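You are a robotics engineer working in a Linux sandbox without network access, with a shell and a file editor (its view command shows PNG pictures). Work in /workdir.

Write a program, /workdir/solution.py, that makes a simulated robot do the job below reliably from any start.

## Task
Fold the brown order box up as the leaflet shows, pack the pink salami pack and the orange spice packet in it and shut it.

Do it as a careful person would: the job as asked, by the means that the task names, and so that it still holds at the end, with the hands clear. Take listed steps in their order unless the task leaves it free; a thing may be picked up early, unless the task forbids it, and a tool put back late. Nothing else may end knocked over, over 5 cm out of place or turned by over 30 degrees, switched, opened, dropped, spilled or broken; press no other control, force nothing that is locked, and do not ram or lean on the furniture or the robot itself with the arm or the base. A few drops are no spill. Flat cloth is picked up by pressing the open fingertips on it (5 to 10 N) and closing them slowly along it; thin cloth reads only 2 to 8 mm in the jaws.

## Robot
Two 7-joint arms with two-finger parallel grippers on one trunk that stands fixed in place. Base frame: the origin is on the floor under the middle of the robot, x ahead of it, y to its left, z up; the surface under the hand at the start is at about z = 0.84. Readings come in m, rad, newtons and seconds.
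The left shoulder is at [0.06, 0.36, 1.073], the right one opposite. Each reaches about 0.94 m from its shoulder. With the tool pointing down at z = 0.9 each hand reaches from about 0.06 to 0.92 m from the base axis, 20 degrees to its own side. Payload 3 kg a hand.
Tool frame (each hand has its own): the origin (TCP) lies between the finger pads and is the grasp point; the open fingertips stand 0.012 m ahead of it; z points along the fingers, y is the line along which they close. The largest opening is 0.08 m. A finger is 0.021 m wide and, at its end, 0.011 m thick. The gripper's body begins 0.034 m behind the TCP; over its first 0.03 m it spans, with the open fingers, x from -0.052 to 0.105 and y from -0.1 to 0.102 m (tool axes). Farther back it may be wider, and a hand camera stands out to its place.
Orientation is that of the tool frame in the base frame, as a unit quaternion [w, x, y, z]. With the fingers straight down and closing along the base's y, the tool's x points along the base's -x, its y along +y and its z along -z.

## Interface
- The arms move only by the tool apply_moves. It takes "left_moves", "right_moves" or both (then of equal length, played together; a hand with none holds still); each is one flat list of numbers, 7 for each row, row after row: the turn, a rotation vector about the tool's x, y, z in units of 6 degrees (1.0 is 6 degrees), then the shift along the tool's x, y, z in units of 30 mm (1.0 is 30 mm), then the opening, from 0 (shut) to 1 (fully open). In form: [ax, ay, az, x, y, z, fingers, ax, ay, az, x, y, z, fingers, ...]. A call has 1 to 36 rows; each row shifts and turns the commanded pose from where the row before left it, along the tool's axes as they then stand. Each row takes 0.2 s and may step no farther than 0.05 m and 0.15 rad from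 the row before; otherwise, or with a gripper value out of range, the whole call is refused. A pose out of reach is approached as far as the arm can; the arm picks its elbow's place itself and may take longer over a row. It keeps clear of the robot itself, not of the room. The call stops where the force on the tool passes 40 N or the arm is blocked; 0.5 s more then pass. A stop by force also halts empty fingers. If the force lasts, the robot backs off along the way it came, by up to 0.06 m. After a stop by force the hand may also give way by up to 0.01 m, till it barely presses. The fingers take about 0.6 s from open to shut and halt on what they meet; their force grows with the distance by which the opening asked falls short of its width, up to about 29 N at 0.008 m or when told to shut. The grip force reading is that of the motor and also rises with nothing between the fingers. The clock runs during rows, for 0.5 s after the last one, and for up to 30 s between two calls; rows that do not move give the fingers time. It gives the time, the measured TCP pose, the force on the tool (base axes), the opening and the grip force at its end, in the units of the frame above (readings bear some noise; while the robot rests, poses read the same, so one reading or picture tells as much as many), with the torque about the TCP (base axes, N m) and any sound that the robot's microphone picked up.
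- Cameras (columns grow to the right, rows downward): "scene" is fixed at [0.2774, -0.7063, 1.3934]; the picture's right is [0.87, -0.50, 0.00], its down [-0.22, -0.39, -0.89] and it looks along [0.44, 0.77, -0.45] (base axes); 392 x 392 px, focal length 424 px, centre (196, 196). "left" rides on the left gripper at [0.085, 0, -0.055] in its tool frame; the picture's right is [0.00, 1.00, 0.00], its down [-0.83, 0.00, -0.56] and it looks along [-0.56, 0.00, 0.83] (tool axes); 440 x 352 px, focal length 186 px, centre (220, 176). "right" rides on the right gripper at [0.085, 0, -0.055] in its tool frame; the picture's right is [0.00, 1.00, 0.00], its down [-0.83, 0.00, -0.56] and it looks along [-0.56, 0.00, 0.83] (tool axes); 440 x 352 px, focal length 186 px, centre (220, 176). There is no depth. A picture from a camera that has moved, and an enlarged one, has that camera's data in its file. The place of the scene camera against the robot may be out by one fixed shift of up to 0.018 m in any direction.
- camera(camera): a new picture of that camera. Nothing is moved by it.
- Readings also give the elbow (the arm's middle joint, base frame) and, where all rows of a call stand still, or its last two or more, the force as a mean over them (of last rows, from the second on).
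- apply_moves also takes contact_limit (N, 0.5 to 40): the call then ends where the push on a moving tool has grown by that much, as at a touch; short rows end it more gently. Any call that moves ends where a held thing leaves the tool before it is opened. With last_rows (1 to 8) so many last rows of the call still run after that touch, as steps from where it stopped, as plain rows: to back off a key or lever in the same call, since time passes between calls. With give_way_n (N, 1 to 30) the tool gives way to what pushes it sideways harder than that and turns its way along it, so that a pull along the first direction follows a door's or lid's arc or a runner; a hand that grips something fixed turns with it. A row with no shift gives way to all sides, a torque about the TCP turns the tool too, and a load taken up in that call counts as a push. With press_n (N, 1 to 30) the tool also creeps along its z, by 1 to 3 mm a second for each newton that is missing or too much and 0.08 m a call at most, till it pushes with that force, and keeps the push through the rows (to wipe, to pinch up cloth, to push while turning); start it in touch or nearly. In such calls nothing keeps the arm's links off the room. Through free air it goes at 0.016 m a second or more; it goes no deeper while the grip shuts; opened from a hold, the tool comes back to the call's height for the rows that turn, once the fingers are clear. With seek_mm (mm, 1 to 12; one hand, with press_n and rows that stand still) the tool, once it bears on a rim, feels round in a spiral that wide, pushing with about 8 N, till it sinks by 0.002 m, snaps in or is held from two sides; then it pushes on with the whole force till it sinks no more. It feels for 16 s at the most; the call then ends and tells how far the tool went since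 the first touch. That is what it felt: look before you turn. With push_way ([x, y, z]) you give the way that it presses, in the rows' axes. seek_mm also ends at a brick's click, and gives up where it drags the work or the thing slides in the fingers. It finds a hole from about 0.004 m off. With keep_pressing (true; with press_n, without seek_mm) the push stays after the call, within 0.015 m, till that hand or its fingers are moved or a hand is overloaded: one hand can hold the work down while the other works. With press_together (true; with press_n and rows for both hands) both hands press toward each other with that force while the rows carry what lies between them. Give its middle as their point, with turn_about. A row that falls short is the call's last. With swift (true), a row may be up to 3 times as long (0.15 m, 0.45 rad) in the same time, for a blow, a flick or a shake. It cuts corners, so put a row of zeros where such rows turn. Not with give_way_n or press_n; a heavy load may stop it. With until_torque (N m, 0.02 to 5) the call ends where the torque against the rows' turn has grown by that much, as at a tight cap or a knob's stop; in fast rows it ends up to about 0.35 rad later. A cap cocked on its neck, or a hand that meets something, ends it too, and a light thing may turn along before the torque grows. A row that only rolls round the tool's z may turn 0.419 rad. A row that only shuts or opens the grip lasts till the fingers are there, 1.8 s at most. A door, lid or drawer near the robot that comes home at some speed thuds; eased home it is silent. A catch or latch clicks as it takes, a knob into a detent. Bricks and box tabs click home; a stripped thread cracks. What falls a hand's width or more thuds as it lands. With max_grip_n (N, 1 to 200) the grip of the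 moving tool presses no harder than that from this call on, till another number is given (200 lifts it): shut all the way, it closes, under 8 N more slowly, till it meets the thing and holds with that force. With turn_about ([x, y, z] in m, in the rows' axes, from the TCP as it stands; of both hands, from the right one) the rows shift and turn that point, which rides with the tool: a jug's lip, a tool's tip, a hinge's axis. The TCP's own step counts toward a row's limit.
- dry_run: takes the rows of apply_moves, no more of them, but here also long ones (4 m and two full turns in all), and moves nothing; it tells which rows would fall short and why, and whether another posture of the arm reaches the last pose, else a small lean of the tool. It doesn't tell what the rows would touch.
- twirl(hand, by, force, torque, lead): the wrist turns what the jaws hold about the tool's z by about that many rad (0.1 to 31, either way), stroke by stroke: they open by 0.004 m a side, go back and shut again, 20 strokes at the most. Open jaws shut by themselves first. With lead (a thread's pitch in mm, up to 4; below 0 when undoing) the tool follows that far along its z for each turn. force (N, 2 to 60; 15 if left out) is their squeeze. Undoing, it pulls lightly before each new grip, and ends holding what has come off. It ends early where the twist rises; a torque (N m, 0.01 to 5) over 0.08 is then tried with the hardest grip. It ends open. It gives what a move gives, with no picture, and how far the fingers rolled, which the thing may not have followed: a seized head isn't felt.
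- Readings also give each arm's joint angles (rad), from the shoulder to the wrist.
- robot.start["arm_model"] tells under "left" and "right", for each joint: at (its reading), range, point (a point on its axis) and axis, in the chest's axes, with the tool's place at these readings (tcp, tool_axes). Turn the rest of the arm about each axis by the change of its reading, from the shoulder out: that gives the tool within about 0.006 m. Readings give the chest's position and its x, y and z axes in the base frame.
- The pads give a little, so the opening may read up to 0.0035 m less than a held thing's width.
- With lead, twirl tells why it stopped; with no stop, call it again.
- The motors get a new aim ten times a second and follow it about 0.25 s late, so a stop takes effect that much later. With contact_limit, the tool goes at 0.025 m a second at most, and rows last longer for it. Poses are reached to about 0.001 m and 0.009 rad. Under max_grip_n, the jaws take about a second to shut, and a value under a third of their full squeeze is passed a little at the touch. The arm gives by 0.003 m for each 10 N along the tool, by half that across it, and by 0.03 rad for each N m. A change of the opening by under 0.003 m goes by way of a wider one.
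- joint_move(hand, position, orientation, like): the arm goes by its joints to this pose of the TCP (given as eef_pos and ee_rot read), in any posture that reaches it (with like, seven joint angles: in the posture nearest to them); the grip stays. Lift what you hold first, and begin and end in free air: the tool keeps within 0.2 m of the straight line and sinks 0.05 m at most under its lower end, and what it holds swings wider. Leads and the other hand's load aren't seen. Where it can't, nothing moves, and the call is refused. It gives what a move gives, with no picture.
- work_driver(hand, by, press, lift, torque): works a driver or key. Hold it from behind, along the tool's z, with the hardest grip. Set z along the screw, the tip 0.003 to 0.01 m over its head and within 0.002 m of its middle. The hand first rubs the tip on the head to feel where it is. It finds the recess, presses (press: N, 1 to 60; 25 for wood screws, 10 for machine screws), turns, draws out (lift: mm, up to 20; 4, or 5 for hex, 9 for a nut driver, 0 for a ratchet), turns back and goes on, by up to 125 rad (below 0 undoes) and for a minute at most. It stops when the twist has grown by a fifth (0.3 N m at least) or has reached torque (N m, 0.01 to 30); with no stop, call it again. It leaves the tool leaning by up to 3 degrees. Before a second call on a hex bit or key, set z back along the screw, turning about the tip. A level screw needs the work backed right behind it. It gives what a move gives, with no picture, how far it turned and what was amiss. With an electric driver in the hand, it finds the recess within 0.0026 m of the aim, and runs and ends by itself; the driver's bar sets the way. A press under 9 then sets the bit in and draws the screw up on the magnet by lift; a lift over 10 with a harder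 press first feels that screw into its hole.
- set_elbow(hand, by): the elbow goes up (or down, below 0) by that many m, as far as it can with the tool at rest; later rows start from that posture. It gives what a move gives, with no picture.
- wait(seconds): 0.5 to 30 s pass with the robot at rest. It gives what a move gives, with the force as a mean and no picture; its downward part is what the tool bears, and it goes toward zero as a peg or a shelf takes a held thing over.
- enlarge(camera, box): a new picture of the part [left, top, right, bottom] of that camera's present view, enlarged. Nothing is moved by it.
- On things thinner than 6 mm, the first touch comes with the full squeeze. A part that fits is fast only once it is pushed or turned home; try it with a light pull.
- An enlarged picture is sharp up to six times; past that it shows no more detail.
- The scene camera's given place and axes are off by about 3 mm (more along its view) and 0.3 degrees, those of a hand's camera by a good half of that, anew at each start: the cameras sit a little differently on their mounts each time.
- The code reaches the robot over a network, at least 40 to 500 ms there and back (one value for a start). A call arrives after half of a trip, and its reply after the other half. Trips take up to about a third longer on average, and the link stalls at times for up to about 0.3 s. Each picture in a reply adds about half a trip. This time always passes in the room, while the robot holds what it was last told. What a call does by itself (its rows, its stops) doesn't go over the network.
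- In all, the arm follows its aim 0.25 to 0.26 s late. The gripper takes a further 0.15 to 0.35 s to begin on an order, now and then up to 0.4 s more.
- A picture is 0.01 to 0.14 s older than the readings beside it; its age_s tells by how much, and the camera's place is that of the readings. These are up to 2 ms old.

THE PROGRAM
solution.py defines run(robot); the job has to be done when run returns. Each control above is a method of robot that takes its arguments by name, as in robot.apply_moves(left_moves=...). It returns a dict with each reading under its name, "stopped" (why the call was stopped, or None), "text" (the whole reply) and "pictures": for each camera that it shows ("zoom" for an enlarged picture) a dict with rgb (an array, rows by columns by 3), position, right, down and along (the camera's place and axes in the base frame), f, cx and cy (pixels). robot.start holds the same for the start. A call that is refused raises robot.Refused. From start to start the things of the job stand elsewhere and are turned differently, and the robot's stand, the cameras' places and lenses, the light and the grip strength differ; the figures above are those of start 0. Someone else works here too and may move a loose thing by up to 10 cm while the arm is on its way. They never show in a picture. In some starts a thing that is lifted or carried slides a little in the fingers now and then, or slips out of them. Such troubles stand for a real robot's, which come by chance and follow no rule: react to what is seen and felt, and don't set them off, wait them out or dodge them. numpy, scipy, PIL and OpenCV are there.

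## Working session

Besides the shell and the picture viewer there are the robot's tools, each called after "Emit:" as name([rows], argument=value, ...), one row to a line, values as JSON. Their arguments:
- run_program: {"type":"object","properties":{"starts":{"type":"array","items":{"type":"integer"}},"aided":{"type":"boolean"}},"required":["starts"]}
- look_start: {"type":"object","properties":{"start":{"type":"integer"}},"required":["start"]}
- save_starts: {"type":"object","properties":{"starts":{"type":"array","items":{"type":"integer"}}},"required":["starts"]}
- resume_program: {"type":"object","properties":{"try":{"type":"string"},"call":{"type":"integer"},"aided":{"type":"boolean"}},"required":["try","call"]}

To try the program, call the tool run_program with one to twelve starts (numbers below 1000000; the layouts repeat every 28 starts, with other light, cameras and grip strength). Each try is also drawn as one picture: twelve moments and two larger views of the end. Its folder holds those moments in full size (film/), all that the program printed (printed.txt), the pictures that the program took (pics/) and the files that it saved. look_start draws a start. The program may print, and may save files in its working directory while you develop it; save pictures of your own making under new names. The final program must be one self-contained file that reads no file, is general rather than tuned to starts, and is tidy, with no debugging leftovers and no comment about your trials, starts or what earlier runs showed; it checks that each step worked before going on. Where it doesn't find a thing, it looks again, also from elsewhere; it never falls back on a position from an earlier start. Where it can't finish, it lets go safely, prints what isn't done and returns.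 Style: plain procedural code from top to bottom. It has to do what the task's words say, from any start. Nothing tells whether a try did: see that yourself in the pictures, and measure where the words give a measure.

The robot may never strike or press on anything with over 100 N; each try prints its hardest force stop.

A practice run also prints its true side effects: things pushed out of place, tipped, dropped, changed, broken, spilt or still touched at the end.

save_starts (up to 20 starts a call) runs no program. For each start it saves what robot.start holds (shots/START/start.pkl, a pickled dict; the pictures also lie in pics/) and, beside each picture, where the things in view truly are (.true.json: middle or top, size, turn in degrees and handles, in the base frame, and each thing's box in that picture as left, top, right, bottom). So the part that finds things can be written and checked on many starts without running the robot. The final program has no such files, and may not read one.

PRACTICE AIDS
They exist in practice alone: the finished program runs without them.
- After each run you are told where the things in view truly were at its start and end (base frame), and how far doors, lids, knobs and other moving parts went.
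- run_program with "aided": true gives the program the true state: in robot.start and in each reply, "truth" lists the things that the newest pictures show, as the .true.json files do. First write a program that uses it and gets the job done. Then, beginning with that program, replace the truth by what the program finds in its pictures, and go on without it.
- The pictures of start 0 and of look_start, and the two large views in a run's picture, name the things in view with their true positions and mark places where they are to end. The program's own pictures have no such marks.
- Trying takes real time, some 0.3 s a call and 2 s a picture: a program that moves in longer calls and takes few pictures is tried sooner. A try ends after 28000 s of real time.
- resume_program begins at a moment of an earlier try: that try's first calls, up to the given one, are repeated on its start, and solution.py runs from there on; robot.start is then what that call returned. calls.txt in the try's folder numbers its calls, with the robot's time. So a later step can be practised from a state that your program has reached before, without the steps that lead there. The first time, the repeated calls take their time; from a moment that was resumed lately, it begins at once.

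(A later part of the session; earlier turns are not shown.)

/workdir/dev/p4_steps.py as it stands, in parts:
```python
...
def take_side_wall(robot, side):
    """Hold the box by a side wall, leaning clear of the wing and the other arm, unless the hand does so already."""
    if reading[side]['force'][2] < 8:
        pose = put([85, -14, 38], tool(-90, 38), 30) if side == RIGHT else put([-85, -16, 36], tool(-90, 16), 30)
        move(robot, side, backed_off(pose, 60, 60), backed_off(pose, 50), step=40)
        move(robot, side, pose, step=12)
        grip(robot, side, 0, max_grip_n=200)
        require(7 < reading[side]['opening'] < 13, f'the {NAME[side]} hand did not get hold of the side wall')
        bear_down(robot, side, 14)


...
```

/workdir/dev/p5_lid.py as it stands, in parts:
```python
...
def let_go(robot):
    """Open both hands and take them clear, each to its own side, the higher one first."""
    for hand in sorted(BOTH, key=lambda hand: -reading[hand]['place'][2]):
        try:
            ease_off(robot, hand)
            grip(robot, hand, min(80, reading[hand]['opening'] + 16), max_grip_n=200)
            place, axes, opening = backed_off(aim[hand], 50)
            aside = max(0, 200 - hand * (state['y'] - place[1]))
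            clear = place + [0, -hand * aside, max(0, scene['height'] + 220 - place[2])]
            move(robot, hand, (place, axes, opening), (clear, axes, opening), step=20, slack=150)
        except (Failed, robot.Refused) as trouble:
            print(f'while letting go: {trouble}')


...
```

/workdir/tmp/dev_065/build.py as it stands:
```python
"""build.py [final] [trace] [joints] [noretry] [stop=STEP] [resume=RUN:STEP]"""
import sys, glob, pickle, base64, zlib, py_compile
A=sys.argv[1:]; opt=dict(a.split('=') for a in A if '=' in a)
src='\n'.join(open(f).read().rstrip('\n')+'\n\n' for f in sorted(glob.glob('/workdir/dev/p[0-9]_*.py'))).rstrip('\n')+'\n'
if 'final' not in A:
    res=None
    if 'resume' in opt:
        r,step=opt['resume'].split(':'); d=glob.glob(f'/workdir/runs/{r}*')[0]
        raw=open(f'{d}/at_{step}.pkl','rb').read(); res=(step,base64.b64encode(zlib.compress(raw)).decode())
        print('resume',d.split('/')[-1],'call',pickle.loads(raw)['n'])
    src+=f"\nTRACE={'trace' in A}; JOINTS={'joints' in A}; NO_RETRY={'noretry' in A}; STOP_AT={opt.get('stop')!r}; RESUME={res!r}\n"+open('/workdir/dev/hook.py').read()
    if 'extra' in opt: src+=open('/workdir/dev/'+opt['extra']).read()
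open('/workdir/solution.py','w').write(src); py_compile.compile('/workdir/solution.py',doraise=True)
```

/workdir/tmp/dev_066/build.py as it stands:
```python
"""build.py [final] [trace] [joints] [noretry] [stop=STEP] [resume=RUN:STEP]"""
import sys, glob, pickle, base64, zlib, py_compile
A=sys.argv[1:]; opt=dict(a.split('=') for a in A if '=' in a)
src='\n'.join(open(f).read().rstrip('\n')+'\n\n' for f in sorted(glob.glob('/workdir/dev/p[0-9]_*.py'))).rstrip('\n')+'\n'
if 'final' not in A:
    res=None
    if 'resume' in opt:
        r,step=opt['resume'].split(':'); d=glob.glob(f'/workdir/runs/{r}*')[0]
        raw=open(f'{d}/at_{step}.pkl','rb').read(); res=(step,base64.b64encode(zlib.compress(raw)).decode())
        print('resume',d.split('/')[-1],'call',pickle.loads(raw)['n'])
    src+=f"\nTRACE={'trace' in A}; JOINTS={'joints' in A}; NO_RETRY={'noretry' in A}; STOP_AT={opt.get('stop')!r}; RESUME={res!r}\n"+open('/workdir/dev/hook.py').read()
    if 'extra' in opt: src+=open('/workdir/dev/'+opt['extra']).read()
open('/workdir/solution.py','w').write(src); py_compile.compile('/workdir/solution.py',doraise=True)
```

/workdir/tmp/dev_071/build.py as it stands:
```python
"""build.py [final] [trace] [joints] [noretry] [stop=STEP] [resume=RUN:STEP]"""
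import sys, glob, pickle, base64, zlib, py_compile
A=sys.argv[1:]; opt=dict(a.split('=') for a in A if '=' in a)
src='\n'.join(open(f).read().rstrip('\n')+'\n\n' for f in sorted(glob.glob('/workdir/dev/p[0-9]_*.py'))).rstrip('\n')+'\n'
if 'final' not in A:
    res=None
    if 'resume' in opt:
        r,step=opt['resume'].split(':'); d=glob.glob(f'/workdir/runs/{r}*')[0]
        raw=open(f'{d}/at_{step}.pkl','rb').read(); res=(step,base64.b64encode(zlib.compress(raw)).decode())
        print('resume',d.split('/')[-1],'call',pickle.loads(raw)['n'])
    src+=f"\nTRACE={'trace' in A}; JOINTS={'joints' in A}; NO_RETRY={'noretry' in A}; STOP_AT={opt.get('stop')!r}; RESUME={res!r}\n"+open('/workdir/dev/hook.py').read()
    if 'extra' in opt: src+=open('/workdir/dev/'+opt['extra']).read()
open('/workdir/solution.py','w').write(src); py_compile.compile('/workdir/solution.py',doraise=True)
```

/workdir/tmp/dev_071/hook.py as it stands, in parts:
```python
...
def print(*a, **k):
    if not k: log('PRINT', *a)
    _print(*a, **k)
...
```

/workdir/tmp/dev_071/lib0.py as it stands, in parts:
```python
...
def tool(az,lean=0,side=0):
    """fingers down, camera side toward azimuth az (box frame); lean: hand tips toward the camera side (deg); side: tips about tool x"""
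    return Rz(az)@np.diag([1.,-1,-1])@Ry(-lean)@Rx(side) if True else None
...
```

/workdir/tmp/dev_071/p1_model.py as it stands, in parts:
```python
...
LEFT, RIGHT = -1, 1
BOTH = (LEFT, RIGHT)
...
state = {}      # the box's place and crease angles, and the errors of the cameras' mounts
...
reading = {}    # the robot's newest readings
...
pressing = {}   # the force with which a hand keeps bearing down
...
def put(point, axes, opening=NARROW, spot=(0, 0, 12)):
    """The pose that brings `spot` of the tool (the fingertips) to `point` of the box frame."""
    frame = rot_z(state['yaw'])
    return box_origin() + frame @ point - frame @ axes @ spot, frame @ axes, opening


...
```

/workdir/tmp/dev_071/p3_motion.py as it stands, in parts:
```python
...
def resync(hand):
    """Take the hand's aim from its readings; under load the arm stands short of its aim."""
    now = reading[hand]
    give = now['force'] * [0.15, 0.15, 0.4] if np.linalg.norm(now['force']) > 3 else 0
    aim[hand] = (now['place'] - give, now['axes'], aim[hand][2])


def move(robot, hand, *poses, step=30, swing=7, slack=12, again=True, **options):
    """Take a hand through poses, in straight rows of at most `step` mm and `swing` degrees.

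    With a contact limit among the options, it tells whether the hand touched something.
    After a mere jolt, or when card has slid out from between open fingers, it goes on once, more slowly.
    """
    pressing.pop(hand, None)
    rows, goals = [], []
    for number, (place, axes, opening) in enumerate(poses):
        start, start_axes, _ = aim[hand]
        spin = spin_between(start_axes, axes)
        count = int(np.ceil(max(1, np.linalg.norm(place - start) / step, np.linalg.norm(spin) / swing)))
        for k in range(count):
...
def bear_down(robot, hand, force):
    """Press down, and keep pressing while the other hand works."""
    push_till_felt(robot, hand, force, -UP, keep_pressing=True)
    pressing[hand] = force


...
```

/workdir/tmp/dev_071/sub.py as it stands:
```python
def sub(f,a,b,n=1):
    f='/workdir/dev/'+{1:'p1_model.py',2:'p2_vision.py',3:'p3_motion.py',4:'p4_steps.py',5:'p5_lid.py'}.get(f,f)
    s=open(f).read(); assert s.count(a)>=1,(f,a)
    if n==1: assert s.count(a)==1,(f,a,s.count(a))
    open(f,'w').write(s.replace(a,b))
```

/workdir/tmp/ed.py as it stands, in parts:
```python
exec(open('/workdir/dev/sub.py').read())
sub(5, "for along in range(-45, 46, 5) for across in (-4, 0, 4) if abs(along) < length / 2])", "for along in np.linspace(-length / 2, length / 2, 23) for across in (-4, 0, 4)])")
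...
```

```bash
cd /workdir; cat > tmp/e72.py <<'EOF'
exec(open('/workdir/dev/sub.py').read())
sub(3, """    halt = re.search(rf'row (\\d+) .{NAME[hand]}.*({harmless})', reply['stopped'] or '')
    if halt and again:
        if -hand in pressing:
            resync(-hand)
            bear_down(robot, -hand, pressing[-hand])
""", """    halt = re.search(rf'row (\\d+) .({NAME[hand]}.*({harmless})|{NAME[-hand]}.*limit at 4\\d N)', reply['stopped'] or '')
    if halt and again:
        resync(-hand)
        if -hand in pressing:
            bear_down(robot, -hand, pressing[-hand])
""")
sub(3, "    After a mere jolt, or when card has slid out from between open fingers, it goes on once, more slowly.",
       "    After a mere jolt to either hand, or when card has slid out from between open fingers, it goes on once, more slowly.")
sub(4, """        pose = put([85, -14, 38], tool(-90, 38), 30) if side == RIGHT else put([-85, -16, 36], tool(-90, 16), 30)
""", """        lean = np.interp(state['y'], (130, 190), (28, 38)) if side == RIGHT else 16
        pose = put([side * 85, -24, 63], tool(-90, lean), 30, (0, 0, -16))
""")
sub(5, '''    """Open both hands and take them clear, each to its own side, the higher one first."""
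    for hand in sorted(BOTH, key=lambda hand: -reading[hand]['place'][2]):''',
'''    """Open both hands and take them clear, each to its own side; the one that holds the box down goes last."""
    for hand in sorted(BOTH, key=lambda hand: (hand in pressing, -reading[hand]['place'][2])):''')
EOF
python3 tmp/e72.py; python3 dev/build.py joints; grep -n "halt" -A3 dev/p3_motion.py | head -20; ls tmp | grep dev_; grep -n "take_side_wall(robot, side)" -A4 tmp/dev_06*/p4_steps.py | grep pose | head; python3 - <<'EOF'
import re
NAME={-1:'left',1:'right'}; hand=-1; harmless='limit at 4[01] N'
s='stopped in row 3 (right hand): the force on the tool passed its limit at 40 N (the readings'
print(re.search(rf'row (\d+) .({NAME[hand]}.*({harmless})|{NAME[-hand]}.*limit at 4\d N)', s))
EOF
```

```text
60:    halt = re.search(rf'row (\d+) .({NAME[hand]}.*({harmless})|{NAME[-hand]}.*limit at 4\d N)', reply['stopped'] or '')
61:    if halt and again:
62-        resync(-hand)
63-        if -hand in pressing:
64-            bear_down(robot, -hand, pressing[-hand])
65:        rest = poses[goals[first + int(halt[1]) - 1]:]
66-        return move(robot, hand, *rest, step=step / 2, swing=swing, slack=slack, again=False, **options)
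67-    require(not reply['stopped'], f"the {NAME[hand]} hand was stopped: {reply['stopped']}")
68-    require(not short or miss < slack, f'the {NAME[hand]} hand cannot reach its place')
dev_065
dev_066
dev_067
dev_069
dev_069b.py
dev_071
tmp/dev_065/p4_steps.py-477-        pose = put([side * 85, -16, 36], tool(-90, 30 if side == RIGHT else 16), 30)
tmp/dev_065/p4_steps.py-478-        move(robot, side, backed_off(pose, 60, 60), backed_off(pose, 50), step=40)
tmp/dev_066/p4_steps.py-477-        pose = put([side * 85, -16, 36], tool(-90, 30 if side == RIGHT else 16), 30)
tmp/dev_066/p4_steps.py-478-        move(robot, side, backed_off(pose, 60, 60), backed_off(pose, 50), step=40)
<re.Match object; span=(11, 77), match='row 3 (right hand): the force on the tool passed >
```

```bash
cd /workdir; sed -i "s/np.interp(state\['y'\], (130, 190), (28, 38))/np.interp(state['y'], (70, 170), (30, 38))/" dev/p4_steps.py; grep -n "70, 170" dev/p4_steps.py; python3 dev/build.py joints
```

```text
494:        lean = np.interp(state['y'], (70, 170), (30, 38)) if side == RIGHT else 16
```

Emit:
run_program(starts=[64,79,28,31,34,35,38,39,40,42,43,46])

```text
start 64: the program ran to its end; ended at 807 s after 434 calls; force stops 0; side effects: none; picture: runs/072_start64/film.png
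truly, at the start (base frame, m): brown order box middle [0.749, 0.277, 0.841], turned 37.0 degrees; pink salami pack middle [0.674, -0.105, 0.853], turned 50.0 degrees; brown order box inside top [0.747, 0.28, 0.843], turned 37.0 degrees; orange spice packet middle [0.618, -0.045, 0.852], turned 41.0 degrees; brown order box left lid wing middle [0.578, 0.338, 0.841], turned to 0.0 degrees (shut 90.0, open 0.0); brown order box left back ear middle [0.62, 0.274, 0.841], turned to 0.0 degrees (shut 90.0, open 0.0); small steel tray middle [0.645, -0.077, 0.846], turned 46.0 degrees; brown order box lid middle [0.657, 0.398, 0.841], turned to -0.0 degrees (shut 90.0, open 0.0); brown order box tuck flap middle [0.614, 0.456, 0.841], turned to -0.0 degrees (shut 90.0, open 0.0); brown order box left wall top middle [0.627, 0.185, 0.841], turned to -0.0 degrees (shut 90.0, open 0.0); brown order box left outer wall middle [0.654, 0.205, 0.841], turned to -0.0 degrees (shut 90.0, open 0.0); brown order box left inner wall middle [0.6, 0.165, 0.841], turned to -0.0 degrees (shut 90.0, open 0.0); brown order box back wall middle [0.703, 0.338, 0.841], turned to -0.0 degrees (shut 90.0, open 0.0); brown order box left front ear middle [0.71, 0.153, 0.841], turned to -0.0 degrees (shut 90.0, open 0.0); brown order box right lid wing middle [0.737, 0.457, 0.841], turned to 0.0 degrees (shut 90.0, open 0.0); brown order box right back ear middle [0.787, 0.4, 0.841], turned to 0.0 degrees (shut 90.0, open 0.0)
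truly, at the end (base frame, m): brown order box middle [0.58, 0.213, 0.841], turned -88.0 degrees; brown order box left wall top middle [0.577, 0.298, 0.903], turned to 89.7 degrees (shut 90.0, open 0.0); brown order box right wall top middle [0.582, 0.128, 0.903], turned to 88.8 degrees (shut 90.0, open 0.0); brown order box left outer wall middle [0.577, 0.302, 0.872], turned to 89.5 degrees (shut 90.0, open 0.0); brown order box left inner wall middle [0.577, 0.294, 0.873], turned to 89.7 degrees (shut 90.0, open 0.0); brown order box right outer wall middle [0.582, 0.124, 0.872], turned to 89.5 degrees (shut 90.0, open 0.0); brown order box right inner wall middle [0.582, 0.132, 0.873], turned to 90.5 degrees (shut 90.0, open 0.0); small steel tray middle [0.645, -0.077, 0.846], turned 46.0 degrees; brown order box lid middle [0.582, 0.213, 0.9], turned to 93.3 degrees (shut 90.0, open 0.0); brown order box back wall middle [0.626, 0.214, 0.872], turned to 89.6 degrees (shut 90.0, open 0.0); brown order box front wall middle [0.534, 0.212, 0.872], turned to 90.9 degrees (shut 90.0, open 0.0); order box leaflet middle [0.877, -0.065, 0.973], turned -90.0 degrees
truly, parts that move: brown order box left lid wing turns from 90 (shut) to 0 (open) degrees: 0 at the start, -0.3 to 172 on the way, 91.4 at the end; brown order box left back ear turns from 90 (shut) to 0 (open) degrees: 0 at the start, -2.8 to 163 on the way, 89.4 at the end; brown order box lid turns from 90 (shut) to 0 (open) degrees: -0 at the start, -96.5 to 93.3 on the way, 93.3 at the end; brown order box tuck flap turns from 90 (shut) to 0 (open) degrees: -0 at the start, -6.1 to 109.6 on the way, 86.1 at the end; brown order box left wall top turns from 90 (shut) to 0 (open) degrees: -0 at the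 start, -1.1 to 92.9 on the way, 89.7 at the end; brown order box left outer wall turns from 90 (shut) to 0 (open) degrees: -0 at the start, -1.5 to 90.3 on the way, 89.5 at the end; brown order box left inner wall turns from 90 (shut) to 0 (open) degrees: -0 at the start, -1.3 to 110.5 on the way, 89.7 at the end; brown order box back wall turns from 90 (shut) to 0 (open) degrees: -0 at the start, -0 to 137.9 on the way, 89.6 at the end
The box is folded, packed and shut.

start 79: the program ran to its end; ended at 871 s after 416 calls; force stops 0; side effects: none; picture: runs/072_start79/film.png
truly, at the start (base frame, m): brown order box middle [0.713, 0.236, 0.841], turned -64.0 degrees; pink salami pack middle [0.757, -0.214, 0.853], turned -177.0 degrees; brown order box inside top [0.717, 0.238, 0.843], turned -64.0 degrees; orange spice packet middle [0.751, -0.296, 0.852], turned 174.0 degrees; brown order box left front ear middle [0.6, 0.297, 0.841], turned to -0.0 degrees (shut 90.0, open 0.0); brown order box front wall middle [0.645, 0.202, 0.841], turned to 0.0 degrees (shut 90.0, open 0.0); brown order box left outer wall middle [0.661, 0.343, 0.841], turned to -0.0 degrees (shut 90.0, open 0.0); brown order box left wall top middle [0.646, 0.373, 0.841], turned to -0.0 degrees (shut 90.0, open 0.0); brown order box left inner wall middle [0.632, 0.403, 0.841], turned to -0.0 degrees (shut 90.0, open 0.0); brown order box right front ear middle [0.692, 0.109, 0.841], turned to -0.0 degrees (shut 90.0, open 0.0); brown order box left back ear middle [0.735, 0.364, 0.841], turned to 0.0 degrees (shut 90.0, open 0.0); small steel tray middle [0.757, -0.254, 0.846], turned 179.0 degrees; brown order box back wall middle [0.783, 0.27, 0.841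], turned to -0.0 degrees (shut 90.0, open 0.0); brown order box right outer wall middle [0.766, 0.129, 0.841], turned to -0.0 degrees (shut 90.0, open 0.0); brown order box right wall top middle [0.78, 0.099, 0.841], turned to -0.0 degrees (shut 90.0, open 0.0); brown order box left lid wing middle [0.806, 0.392, 0.841], turned to 0.0 degrees (shut 90.0, open 0.0)
truly, at the end (base frame, m): brown order box middle [0.662, 0.059, 0.841], turned -89.0 degrees; brown order box left wall top middle [0.66, 0.144, 0.902], turned to 91.1 degrees (shut 90.0, open 0.0); brown order box right wall top middle [0.664, -0.026, 0.903], turned to 90.0 degrees (shut 90.0, open 0.0); brown order box left outer wall middle [0.66, 0.148, 0.872], turned to 89.5 degrees (shut 90.0, open 0.0); brown order box left inner wall middle [0.66, 0.14, 0.873], turned to 88.3 degrees (shut 90.0, open 0.0); brown order box right outer wall middle [0.664, -0.029, 0.872], turned to 89.5 degrees (shut 90.0, open 0.0); brown order box right inner wall middle [0.664, -0.022, 0.873], turned to 89.3 degrees (shut 90.0, open 0.0); brown order box lid middle [0.663, 0.059, 0.9], turned to 92.3 degrees (shut 90.0, open 0.0); brown order box back wall middle [0.708, 0.06, 0.872], turned to 90.6 degrees (shut 90.0, open 0.0); small steel tray middle [0.757, -0.254, 0.846], turned 179.0 degrees; brown order box front wall middle [0.616, 0.058, 0.872], turned to 89.9 degrees (shut 90.0, open 0.0); order box leaflet middle [0.97, -0.156, 0.973], turned -90.0 degrees
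truly, parts that move: brown order box left front ear turns from 90 (shut) to 0 (open) degrees: -0 at the start, -29.6 to 165.6 on the way, 89.4 at the end; brown order box front wall turns from 90 (shut) to 0 (open) degrees: 0 at the start, -0.1 to 150.3 on the way, 89.9 at the end; brown order box left outer wall turns from 90 (shut) to 0 (open) degrees: -0 at the start, -1.4 to 90.4 on the way, 89.5 at the end; brown order box left wall top turns from 90 (shut) to 0 (open) degrees: -0 at the start, -0 to 93.4 on the way, 91.1 at the end; brown order box left inner wall turns from 90 (shut) to 0 (open) degrees: -0 at the start, -0 to 109.9 on the way, 88.3 at the end; brown order box right front ear turns from 90 (shut) to 0 (open) degrees: -0 at the start, -29.6 to 167.4 on the way, 89.4 at the end; brown order box left back ear turns from 90 (shut) to 0 (open) degrees: 0 at the start, -2.8 to 162.6 on the way, 89.4 at the end; brown order box back wall turns from 90 (shut) to 0 (open) degrees: -0 at the start, -0 to 137.8 on the way, 90.6 at the end
The box is folded, packed and shut.

start 28: the program ran to its end; ended at 917 s after 439 calls; force stops 0; side effects: none; picture: runs/072_start28/film.png
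truly, at the start (base frame, m): brown order box middle [0.689, 0.246, 0.841], turned -65.0 degrees; pink salami pack middle [0.683, -0.071, 0.853], turned 98.0 degrees; brown order box inside top [0.693, 0.248, 0.843], turned -65.0 degrees; orange spice packet middle [0.601, -0.073, 0.852], turned 89.0 degrees; brown order box left front ear middle [0.577, 0.31, 0.841], turned to -0.0 degrees (shut 90.0, open 0.0); brown order box left wall top middle [0.625, 0.385, 0.841], turned to -0.0 degrees (shut 90.0, open 0.0); brown order box left outer wall middle [0.64, 0.354, 0.841], turned to -0.0 degrees (shut 90.0, open 0.0); brown order box left inner wall middle [0.612, 0.415, 0.841], turned to -0.0 degrees (shut 90.0, open 0.0); small steel tray middle [0.643, -0.075, 0.846], turned 94.0 degrees; brown order box front wall middle [0.62, 0.214, 0.841], turned to 0.0 degrees (shut 90.0, open 0.0); order box leaflet middle [0.859, -0.193, 0.973], turned -87.0 degrees; brown order box left back ear middle [0.714, 0.373, 0.841], turned to 0.0 degrees (shut 90.0, open 0.0); brown order box back wall middle [0.759, 0.278, 0.841], turned to -0.0 degrees (shut 90.0, open 0.0); brown order box left lid wing middle [0.786, 0.399, 0.841], turned to 0.0 degrees (shut 90.0, open 0.0); brown order box right front ear middle [0.665, 0.119, 0.841], turned to -0.0 degrees (shut 90.0, open 0.0); brown order box right inner wall middle [0.767, 0.077, 0.841], turned to -0.0 degrees (shut 90.0, open 0.0)
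truly, at the end (base frame, m): brown order box middle [0.577, 0.182, 0.841], turned -90.0 degrees; brown order box left wall top middle [0.576, 0.268, 0.902], turned to 91.7 degrees (shut 90.0, open 0.0); brown order box right wall top middle [0.577, 0.097, 0.902], turned to 91.0 degrees (shut 90.0, open 0.0); brown order box left outer wall middle [0.576, 0.271, 0.872], turned to 89.5 degrees (shut 90.0, open 0.0); brown order box left lid wing middle [0.58, 0.259, 0.878], turned to 91.3 degrees (shut 90.0, open 0.0); brown order box right outer wall middle [0.577, 0.094, 0.872], turned to 89.5 degrees (shut 90.0, open 0.0); brown order box left inner wall middle [0.576, 0.264, 0.873], turned to 87.6 degrees (shut 90.0, open 0.0); brown order box right inner wall middle [0.577, 0.101, 0.873], turned to 88.3 degrees (shut 90.0, open 0.0); small steel tray middle [0.643, -0.075, 0.846], turned 94.0 degrees; brown order box lid middle [0.579, 0.182, 0.9], turned to 93.3 degrees (shut 90.0, open 0.0); brown order box back wall middle [0.623, 0.183, 0.872], turned to 89.6 degrees (shut 90.0, open 0.0); brown order box front wall middle [0.531, 0.182, 0.872], turned to 90.9 degrees (shut 90.0, open 0.0); order box leaflet middle [0.859, -0.193, 0.973], turned -87.0 degrees
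truly, parts that move: brown order box left front ear turns from 90 (shut) to 0 (open) degrees: -0 at the start, -31.8 to 166.3 on the way, 89.4 at the end; brown order box left wall top turns from 90 (shut) to 0 (open) degrees: -0 at the start, -0.9 to 94.1 on the way, 91.7 at the end; brown order box left outer wall turns from 90 (shut) to 0 (open) degrees: -0 at the start, -1.4 to 90.4 on the way, 89.5 at the end; brown order box left inner wall turns from 90 (shut) to 0 (open) degrees: -0 at the start, -0.5 to 110.5 on the way, 87.6 at the end; brown order box front wall turns from 90 (shut) to 0 (open) degrees: 0 at the start, -0.1 to 150.8 on the way, 90.9 at the end; brown order box left back ear turns from 90 (shut) to 0 (open) degrees: 0 at the start, -2.8 to 161.1 on the way, 89.4 at the end; brown order box back wall turns from 90 (shut) to 0 (open) degrees: -0 at the start, -0 to 137.8 on the way, 89.6 at the end; brown order box left lid wing turns from 90 (shut) to 0 (open) degrees: 0 at the start, 0 to 172 on the way, 91.3 at the end
pack_spice: the right hand was stopped: stopped in row 6 (right hand): the held thing left the tool; the commanded pose is now the measured one
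The box is folded, packed and shut.

start 31: the program ran to its end; ended at 913 s after 425 calls; force stops 0; side effects: none; picture: runs/072_start31/film.png
truly, at the start (base frame, m): brown order box middle [0.714, 0.318, 0.841], turned -63.0 degrees; pink salami pack middle [0.625, -0.047, 0.853], turned -176.0 degrees; brown order box inside top [0.717, 0.32, 0.843], turned -63.0 degrees; orange spice packet middle [0.62, -0.129, 0.852], turned 175.0 degrees; brown order box left front ear middle [0.599, 0.377, 0.841], turned to -0.0 degrees (shut 90.0, open 0.0); brown order box front wall middle [0.645, 0.283, 0.841], turned to 0.0 degrees (shut 90.0, open 0.0); brown order box left outer wall middle [0.66, 0.424, 0.841], turned to -0.0 degrees (shut 90.0, open 0.0); brown order box left wall top middle [0.644, 0.454, 0.841], turned to -0.0 degrees (shut 90.0, open 0.0); brown order box left inner wall middle [0.63, 0.483, 0.841], turned to -0.0 degrees (shut 90.0, open 0.0); brown order box right front ear middle [0.694, 0.19, 0.841], turned to -0.0 degrees (shut 90.0, open 0.0); brown order box left back ear middle [0.733, 0.446, 0.841], turned to 0.0 degrees (shut 90.0, open 0.0); brown order box back wall middle [0.782, 0.353, 0.841], turned to -0.0 degrees (shut 90.0, open 0.0); brown order box right outer wall middle [0.768, 0.212, 0.841], turned to -0.0 degrees (shut 90.0, open 0.0); brown order box right wall top middle [0.783, 0.182, 0.841], turned to -0.0 degrees (shut 90.0, open 0.0)
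truly, at the end (base frame, m): brown order box left wall top middle [0.575, 0.268, 0.902], turned to 91.5 degrees (shut 90.0, open 0.0); brown order box right wall top middle [0.578, 0.098, 0.902], turned to 90.5 degrees (shut 90.0, open 0.0); brown order box left outer wall middle [0.575, 0.272, 0.872], turned to 89.5 degrees (shut 90.0, open 0.0); brown order box left lid wing middle [0.579, 0.259, 0.878], turned to 92.6 degrees (shut 90.0, open 0.0); brown order box left inner wall middle [0.575, 0.265, 0.873], turned to 87.9 degrees (shut 90.0, open 0.0); brown order box right outer wall middle [0.579, 0.095, 0.872], turned to 89.5 degrees (shut 90.0, open 0.0); brown order box right inner wall middle [0.578, 0.102, 0.873], turned to 88.8 degrees (shut 90.0, open 0.0); small steel tray middle [0.625, -0.087, 0.846], turned -180.0 degrees; brown order box lid middle [0.579, 0.183, 0.9], turned to 93.6 degrees (shut 90.0, open 0.0); brown order box back wall middle [0.623, 0.184, 0.872], turned to 89.3 degrees (shut 90.0, open 0.0); brown order box front wall middle [0.531, 0.182, 0.872], turned to 91.2 degrees (shut 90.0, open 0.0); order box leaflet middle [0.877, -0.115, 0.973], turned -90.0 degrees
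truly, parts that move: brown order box left front ear turns from 90 (shut) to 0 (open) degrees: -0 at the start, -30 to 166.1 on the way, 89.4 at the end; brown order box front wall turns from 90 (shut) to 0 (open) degrees: 0 at the start, -0.4 to 150.4 on the way, 91.2 at the end; brown order box left outer wall turns from 90 (shut) to 0 (open) degrees: -0 at the start, -1.4 to 90.4 on the way, 89.5 at the end; brown order box left wall top turns from 90 (shut) to 0 (open) degrees: -0 at the start, -0 to 94.7 on the way, 91.5 at the end; brown order box left inner wall turns from 90 (shut) to 0 (open) degrees: -0 at the start, -0 to 110.2 on the way, 87.9 at the end; brown order box right front ear turns from 90 (shut) to 0 (open) degrees: -0 at the start, -30 to 166.3 on the way, 89.4 at the end; brown order box left back ear turns from 90 (shut) to 0 (open) degrees: 0 at the start, -2.9 to 153.2 on the way, 89.4 at the end; brown order box back wall turns from 90 (shut) to 0 (open) degrees: -0 at the start, -0 to 137.9 on the way, 89.3 at the end
The box is folded, packed and shut.

start 34: the program ran to its end; ended at 783 s after 418 calls; force stops 0; side effects: none; picture: runs/072_start34/film.png
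truly, at the start (base frame, m): brown order box middle [0.697, 0.297, 0.841], turned -108.0 degrees; pink salami pack middle [0.648, -0.115, 0.853], turned -98.0 degrees; brown order box inside top [0.7, 0.296, 0.843], turned -108.0 degrees; orange spice packet middle [0.727, -0.137, 0.852], turned -107.0 degrees; small steel tray middle [0.687, -0.124, 0.846], turned -102.0 degrees; brown order box front wall middle [0.624, 0.321, 0.841], turned to 0.0 degrees (shut 90.0, open 0.0); brown order box left front ear middle [0.657, 0.42, 0.841], turned to -0.0 degrees (shut 90.0, open 0.0); brown order box right front ear middle [0.593, 0.22, 0.841], turned to -0.0 degrees (shut 90.0, open 0.0); brown order box right inner wall middle [0.64, 0.12, 0.841], turned to -0.0 degrees (shut 90.0, open 0.0); brown order box left outer wall middle [0.733, 0.411, 0.841], turned to -0.0 degrees (shut 90.0, open 0.0); brown order box left wall top middle [0.743, 0.443, 0.841], turned to -0.0 degrees (shut 90.0, open 0.0); brown order box right wall top middle [0.65, 0.152, 0.841], turned to -0.0 degrees (shut 90.0, open 0.0); brown order box right outer wall middle [0.66, 0.184, 0.841], turned to -0.0 degrees (shut 90.0, open 0.0); brown order box left inner wall middle [0.753, 0.474, 0.841], turned to -0.0 degrees (shut 90.0, open 0.0); order box leaflet middle [0.909, -0.103, 0.973], turned -88.0 degrees
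truly, at the end (base frame, m): brown order box middle [0.611, 0.181, 0.841], turned -89.0 degrees; brown order box left wall top middle [0.609, 0.267, 0.903], turned to 89.8 degrees (shut 90.0, open 0.0); brown order box right wall top middle [0.612, 0.096, 0.903], turned to 89.2 degrees (shut 90.0, open 0.0); brown order box left outer wall middle [0.609, 0.27, 0.872], turned to 89.5 degrees (shut 90.0, open 0.0); brown order box left inner wall middle [0.609, 0.263, 0.873], turned to 89.5 degrees (shut 90.0, open 0.0); brown order box right outer wall middle [0.613, 0.093, 0.872], turned to 89.5 degrees (shut 90.0, open 0.0); brown order box right inner wall middle [0.612, 0.1, 0.873], turned to 90.1 degrees (shut 90.0, open 0.0); brown order box lid middle [0.612, 0.181, 0.9], turned to 92.0 degrees (shut 90.0, open 0.0); small steel tray middle [0.687, -0.124, 0.846], turned -102.0 degrees; brown order box back wall middle [0.657, 0.182, 0.872], turned to 90.9 degrees (shut 90.0, open 0.0); brown order box front wall middle [0.564, 0.181, 0.872], turned to 89.5 degrees (shut 90.0, open 0.0); order box leaflet middle [0.909, -0.103, 0.973], turned -88.0 degrees
truly, parts that move: brown order box front wall turns from 90 (shut) to 0 (open) degrees: 0 at the start, -0.2 to 150.3 on the way, 89.5 at the end; brown order box left front ear turns from 90 (shut) to 0 (open) degrees: -0 at the start, -29.8 to 168.4 on the way, 89.4 at the end; brown order box right front ear turns from 90 (shut) to 0 (open) degrees: -0 at the start, -29.8 to 170.8 on the way, 89.4 at the end; brown order box right inner wall turns from 90 (shut) to 0 (open) degrees: -0 at the start, -0 to 110.1 on the way, 90.1 at the end; brown order box left outer wall turns from 90 (shut) to 0 (open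) degrees: -0 at the start, -1.5 to 90.4 on the way, 89.5 at the end; brown order box left wall top turns from 90 (shut) to 0 (open) degrees: -0 at the start, -0.2 to 92.3 on the way, 89.8 at the end; brown order box right wall top turns from 90 (shut) to 0 (open) degrees: -0 at the start, -0 to 93.6 on the way, 89.2 at the end; brown order box right outer wall turns from 90 (shut) to 0 (open) degrees: -0 at the start, -0.2 to 90.4 on the way, 89.5 at the end
The box is folded, packed and shut.

start 35: the program ran to its end; ended at 783 s after 420 calls; force stops 0; side effects: none; picture: runs/072_start35/film.png
truly, at the start (base frame, m): brown order box middle [0.67, 0.27, 0.841], turned -74.0 degrees; pink salami pack middle [0.677, -0.068, 0.853], turned -94.0 degrees; brown order box inside top [0.674, 0.271, 0.843], turned -74.0 degrees; orange spice packet middle [0.758, -0.084, 0.852], turned -103.0 degrees; brown order box left front ear middle [0.569, 0.351, 0.841], turned to -0.0 degrees (shut 90.0, open 0.0); brown order box front wall middle [0.596, 0.25, 0.841], turned to 0.0 degrees (shut 90.0, open 0.0); brown order box left outer wall middle [0.638, 0.385, 0.841], turned to -0.0 degrees (shut 90.0, open 0.0); brown order box left wall top middle [0.628, 0.417, 0.841], turned to -0.0 degrees (shut 90.0, open 0.0); brown order box left inner wall middle [0.619, 0.449, 0.841], turned to -0.0 degrees (shut 90.0, open 0.0); small steel tray middle [0.717, -0.073, 0.846], turned -98.0 degrees; brown order box right front ear middle [0.626, 0.149, 0.841], turned to -0.0 degrees (shut 90.0, open 0.0); brown order box left back ear middle [0.714, 0.392, 0.841], turned to 0.0 degrees (shut 90.0, open 0.0); brown order box back wall middle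 [0.744, 0.291, 0.841], turned to -0.0 degrees (shut 90.0, open 0.0); brown order box right outer wall middle [0.702, 0.156, 0.841], turned to -0.0 degrees (shut 90.0, open 0.0); order box leaflet middle [0.927, -0.115, 0.973], turned -90.0 degrees; brown order box right wall top middle [0.711, 0.123, 0.841], turned to -0.0 degrees (shut 90.0, open 0.0)
truly, at the end (base frame, m): brown order box middle [0.614, 0.167, 0.841], turned -88.0 degrees; brown order box left wall top middle [0.611, 0.252, 0.903], turned to 88.3 degrees (shut 90.0, open 0.0); brown order box right wall top middle [0.617, 0.082, 0.903], turned to 88.2 degrees (shut 90.0, open 0.0); brown order box left outer wall middle [0.611, 0.255, 0.872], turned to 89.5 degrees (shut 90.0, open 0.0); brown order box right outer wall middle [0.617, 0.078, 0.872], turned to 89.5 degrees (shut 90.0, open 0.0); brown order box left inner wall middle [0.611, 0.248, 0.873], turned to 91.0 degrees (shut 90.0, open 0.0); brown order box right inner wall middle [0.617, 0.086, 0.873], turned to 91.1 degrees (shut 90.0, open 0.0); small steel tray middle [0.717, -0.073, 0.846], turned -98.0 degrees; brown order box lid middle [0.616, 0.167, 0.9], turned to 93.6 degrees (shut 90.0, open 0.0); brown order box back wall middle [0.661, 0.169, 0.872], turned to 89.3 degrees (shut 90.0, open 0.0); brown order box front wall middle [0.568, 0.165, 0.872], turned to 91.2 degrees (shut 90.0, open 0.0); order box leaflet middle [0.927, -0.115, 0.973], turned -90.0 degrees
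truly, parts that move: brown order box left front ear turns from 90 (shut) to 0 (open) degrees: -0 at the start, -29.2 to 164.1 on the way, 89.4 at the end; brown order box front wall turns from 90 (shut) to 0 (open) degrees: 0 at the start, -0.1 to 150.2 on the way, 91.2 at the end; brown order box left outer wall turns from 90 (shut) to 0 (open) degrees: -0 at the start, -1.4 to 90.4 on the way, 89.5 at the end; brown order box left wall top turns from 90 (shut) to 0 (open) degrees: -0 at the start, -0 to 91.4 on the way, 88.3 at the end; brown order box left inner wall turns from 90 (shut) to 0 (open) degrees: -0 at the start, -0 to 111.1 on the way, 91 at the end; brown order box right front ear turns from 90 (shut) to 0 (open) degrees: -0 at the start, -29.2 to 165.5 on the way, 89.3 at the end; brown order box left back ear turns from 90 (shut) to 0 (open) degrees: 0 at the start, -2.9 to 162.6 on the way, 89.4 at the end; brown order box back wall turns from 90 (shut) to 0 (open) degrees: -0 at the start, -0 to 137.9 on the way, 89.3 at the end
The box is folded, packed and shut.

start 38: the program ran to its end; ended at 990 s after 426 calls; force stops 0; side effects: none; picture: runs/072_start38/film.png
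truly, at the start (base frame, m): brown order box middle [0.712, 0.223, 0.841], turned -69.0 degrees; pink salami pack middle [0.665, -0.262, 0.853], turned -9.0 degrees; brown order box inside top [0.716, 0.225, 0.843], turned -69.0 degrees; orange spice packet middle [0.689, -0.184, 0.852], turned -18.0 degrees; brown order box left front ear middle [0.604, 0.294, 0.841], turned to -0.0 degrees (shut 90.0, open 0.0); small steel tray middle [0.674, -0.223, 0.846], turned -13.0 degrees; brown order box front wall middle [0.641, 0.196, 0.841], turned to 0.0 degrees (shut 90.0, open 0.0); brown order box left wall top middle [0.657, 0.366, 0.841], turned to -0.0 degrees (shut 90.0, open 0.0); brown order box left outer wall middle [0.669, 0.334, 0.841], turned to -0.0 degrees (shut 90.0, open 0.0); brown order box left inner wall middle [0.645, 0.397, 0.841], turned to -0.0 degrees (shut 90.0, open 0.0); order box leaflet middle [0.911, -0.205, 0.973], turned -87.0 degrees; brown order box right front ear middle [0.68, 0.098, 0.841], turned to -0.0 degrees (shut 90.0, open 0.0); brown order box left back ear middle [0.744, 0.349, 0.841], turned to 0.0 degrees (shut 90.0, open 0.0); brown order box back wall middle [0.784, 0.251, 0.841], turned to -0.0 degrees (shut 90.0, open 0.0); brown order box right inner wall middle [0.779, 0.05, 0.841], turned to -0.0 degrees (shut 90.0, open 0.0); brown order box right outer wall middle [0.755, 0.113, 0.841], turned to -0.0 degrees (shut 90.0, open 0.0)
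truly, at the end (base frame, m): brown order box middle [0.611, 0.133, 0.841], turned -88.0 degrees; brown order box left wall top middle [0.608, 0.218, 0.902], turned to 90.8 degrees (shut 90.0, open 0.0); brown order box right wall top middle [0.613, 0.048, 0.903], turned to 90.2 degrees (shut 90.0, open 0.0); brown order box left outer wall middle [0.608, 0.222, 0.872], turned to 89.5 degrees (shut 90.0, open 0.0); brown order box left lid wing middle [0.612, 0.209, 0.878], turned to 92.2 degrees (shut 90.0, open 0.0); brown order box left inner wall middle [0.608, 0.215, 0.873], turned to 88.6 degrees (shut 90.0, open 0.0); brown order box right outer wall middle [0.613, 0.045, 0.872], turned to 89.5 degrees (shut 90.0, open 0.0); brown order box right inner wall middle [0.613, 0.052, 0.873], turned to 89.2 degrees (shut 90.0, open 0.0); brown order box lid middle [0.612, 0.133, 0.9], turned to 92.8 degrees (shut 90.0, open 0.0); brown order box back wall middle [0.657, 0.134, 0.872], turned to 90.1 degrees (shut 90.0, open 0.0); brown order box front wall middle [0.564, 0.132, 0.872], turned to 90.4 degrees (shut 90.0, open 0.0); small steel tray middle [0.674, -0.223, 0.846], turned -13.0 degrees; order box leaflet middle [0.911, -0.205, 0.973], turned -87.0 degrees
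truly, parts that move: brown order box left front ear turns from 90 (shut) to 0 (open) degrees: -0 at the start, -31.2 to 160.3 on the way, 89.4 at the end; brown order box front wall turns from 90 (shut) to 0 (open) degrees: 0 at the start, -0.1 to 150.6 on the way, 90.4 at the end; brown order box left wall top turns from 90 (shut) to 0 (open) degrees: -0 at the start, -0.3 to 93.8 on the way, 90.8 at the end; brown order box left outer wall turns from 90 (shut) to 0 (open) degrees: -0 at the start, -1.4 to 90.4 on the way, 89.5 at the end; brown order box left inner wall turns from 90 (shut) to 0 (open) degrees: -0 at the start, -0.2 to 109.3 on the way, 88.6 at the end; brown order box right front ear turns from 90 (shut) to 0 (open) degrees: -0 at the start, -31.2 to 167.9 on the way, 89.4 at the end; brown order box left back ear turns from 90 (shut) to 0 (open) degrees: 0 at the start, -2.8 to 159.2 on the way, 89.4 at the end; brown order box back wall turns from 90 (shut) to 0 (open) degrees: -0 at the start, -0.1 to 137.9 on the way, 90.1 at the end
The box is folded, packed and shut.

start 39: the program ran to its end; ended at 766 s after 406 calls; force stops 0; side effects: none; picture: runs/072_start39/film.png
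truly, at the start (base frame, m): brown order box middle [0.644, 0.262, 0.841], turned -44.0 degrees; pink salami pack middle [0.632, -0.29, 0.853], turned -3.0 degrees; brown order box inside top [0.647, 0.265, 0.843], turned -44.0 degrees; orange spice packet middle [0.647, -0.209, 0.852], turned -12.0 degrees; brown order box left front ear middle [0.516, 0.281, 0.841], turned to -0.0 degrees (shut 90.0, open 0.0); brown order box left outer wall middle [0.559, 0.345, 0.841], turned to -0.0 degrees (shut 90.0, open 0.0); brown order box front wall middle [0.591, 0.207, 0.841], turned to 0.0 degrees (shut 90.0, open 0.0); brown order box left wall top middle [0.534, 0.368, 0.841], turned to -0.0 degrees (shut 90.0, open 0.0); brown order box left inner wall middle [0.51, 0.391, 0.841], turned to -0.0 degrees (shut 90.0, open 0.0); brown order box left back ear middle [0.621, 0.389, 0.841], turned to 0.0 degrees (shut 90.0, open 0.0); brown order box back wall middle [0.698, 0.318, 0.841], turned to -0.0 degrees (shut 90.0, open 0.0); small steel tray middle [0.637, -0.25, 0.846], turned -7.0 degrees; brown order box right front ear middle [0.667, 0.135, 0.841], turned to -0.0 degrees (shut 90.0, open 0.0); order box leaflet middle [0.858, -0.151, 0.973], turned -89.0 degrees; brown order box right outer wall middle [0.73, 0.179, 0.841], turned to -0.0 degrees (shut 90.0, open 0.0); brown order box left lid wing middle [0.678, 0.44, 0.841], turned to 0.0 degrees (shut 90.0, open 0.0)
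truly, at the end (base frame, m): brown order box middle [0.592, 0.18, 0.841], turned -91.0 degrees; brown order box left wall top middle [0.594, 0.265, 0.903], turned to 89.4 degrees (shut 90.0, open 0.0); brown order box right wall top middle [0.591, 0.094, 0.903], turned to 88.6 degrees (shut 90.0, open 0.0); brown order box left outer wall middle [0.594, 0.268, 0.872], turned to 89.5 degrees (shut 90.0, open 0.0); brown order box right outer wall middle [0.591, 0.091, 0.872], turned to 89.5 degrees (shut 90.0, open 0.0); brown order box left inner wall middle [0.594, 0.261, 0.873], turned to 89.9 degrees (shut 90.0, open 0.0); brown order box right inner wall middle [0.591, 0.098, 0.873], turned to 90.7 degrees (shut 90.0, open 0.0); brown order box lid middle [0.594, 0.18, 0.9], turned to 93.1 degrees (shut 90.0, open 0.0); brown order box back wall middle [0.639, 0.179, 0.872], turned to 89.9 degrees (shut 90.0, open 0.0); brown order box front wall middle [0.546, 0.18, 0.872], turned to 90.6 degrees (shut 90.0, open 0.0); order box leaflet middle [0.853, -0.168, 0.973], turned -85.0 degrees; small steel tray middle [0.637, -0.25, 0.846], turned -7.0 degrees
truly, parts that move: brown order box left front ear turns from 90 (shut) to 0 (open) degrees: -0 at the start, -30.7 to 164.3 on the way, 89.4 at the end; brown order box left outer wall turns from 90 (shut) to 0 (open) degrees: -0 at the start, -1.4 to 90.4 on the way, 89.5 at the end; brown order box front wall turns from 90 (shut) to 0 (open) degrees: 0 at the start, -0.3 to 150.6 on the way, 90.6 at the end; brown order box left wall top turns from 90 (shut) to 0 (open) degrees: -0 at the start, -0.1 to 92.5 on the way, 89.4 at the end; brown order box left inner wall turns from 90 (shut) to 0 (open) degrees: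 -0 at the start, -0.1 to 109.9 on the way, 89.9 at the end; brown order box left back ear turns from 90 (shut) to 0 (open) degrees: 0 at the start, -2.9 to 163 on the way, 89.4 at the end; brown order box back wall turns from 90 (shut) to 0 (open) degrees: -0 at the start, -0 to 137.9 on the way, 89.9 at the end; brown order box right front ear turns from 90 (shut) to 0 (open) degrees: -0 at the start, -30.7 to 165.8 on the way, 89.4 at the end
The box is folded, packed and shut.

start 40: the program ran to its end; ended at 812 s after 410 calls; force stops 0; side effects: none; picture: runs/072_start40/film.png
truly, at the start (base frame, m): brown order box middle [0.65, 0.339, 0.841], turned -83.0 degrees; pink salami pack middle [0.689, -0.166, 0.853], turned 79.0 degrees; brown order box inside top [0.654, 0.339, 0.843], turned -83.0 degrees; orange spice packet middle [0.611, -0.14, 0.852], turned 70.0 degrees; small steel tray middle [0.65, -0.156, 0.846], turned 75.0 degrees; order box leaflet middle [0.877, -0.115, 0.973], turned -90.0 degrees; brown order box left front ear middle [0.563, 0.434, 0.841], turned to -0.0 degrees (shut 90.0, open 0.0); brown order box front wall middle [0.574, 0.329, 0.841], turned to 0.0 degrees (shut 90.0, open 0.0); brown order box left outer wall middle [0.636, 0.457, 0.841], turned to -0.0 degrees (shut 90.0, open 0.0); brown order box left wall top middle [0.632, 0.49, 0.841], turned to -0.0 degrees (shut 90.0, open 0.0); brown order box right front ear middle [0.588, 0.225, 0.841], turned to -0.0 degrees (shut 90.0, open 0.0); brown order box left inner wall middle [0.628, 0.523, 0.841], turned to -0.0 degrees (shut 90.0, open 0.0); brown order box left back ear middle [0.712, 0.452, 0.841], turned to 0.0 degrees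 (shut 90.0, open 0.0); brown order box right outer wall middle [0.665, 0.22, 0.841], turned to -0.0 degrees (shut 90.0, open 0.0); brown order box back wall middle [0.727, 0.348, 0.841], turned to -0.0 degrees (shut 90.0, open 0.0); brown order box right wall top middle [0.669, 0.187, 0.841], turned to -0.0 degrees (shut 90.0, open 0.0)
truly, at the end (base frame, m): brown order box middle [0.581, 0.192, 0.841], turned -90.0 degrees; brown order box left wall top middle [0.581, 0.277, 0.903], turned to 90.2 degrees (shut 90.0, open 0.0); brown order box right wall top middle [0.581, 0.107, 0.903], turned to 89.5 degrees (shut 90.0, open 0.0); brown order box left outer wall middle [0.581, 0.281, 0.872], turned to 89.5 degrees (shut 90.0, open 0.0); brown order box right outer wall middle [0.581, 0.103, 0.872], turned to 89.5 degrees (shut 90.0, open 0.0); brown order box left inner wall middle [0.581, 0.273, 0.873], turned to 89.1 degrees (shut 90.0, open 0.0); brown order box right inner wall middle [0.581, 0.111, 0.873], turned to 89.8 degrees (shut 90.0, open 0.0); brown order box lid middle [0.583, 0.192, 0.9], turned to 93.2 degrees (shut 90.0, open 0.0); brown order box back wall middle [0.628, 0.192, 0.872], turned to 89.7 degrees (shut 90.0, open 0.0); brown order box front wall middle [0.535, 0.192, 0.872], turned to 90.8 degrees (shut 90.0, open 0.0); small steel tray middle [0.65, -0.156, 0.846], turned 75.0 degrees; order box leaflet middle [0.877, -0.115, 0.973], turned -90.0 degrees
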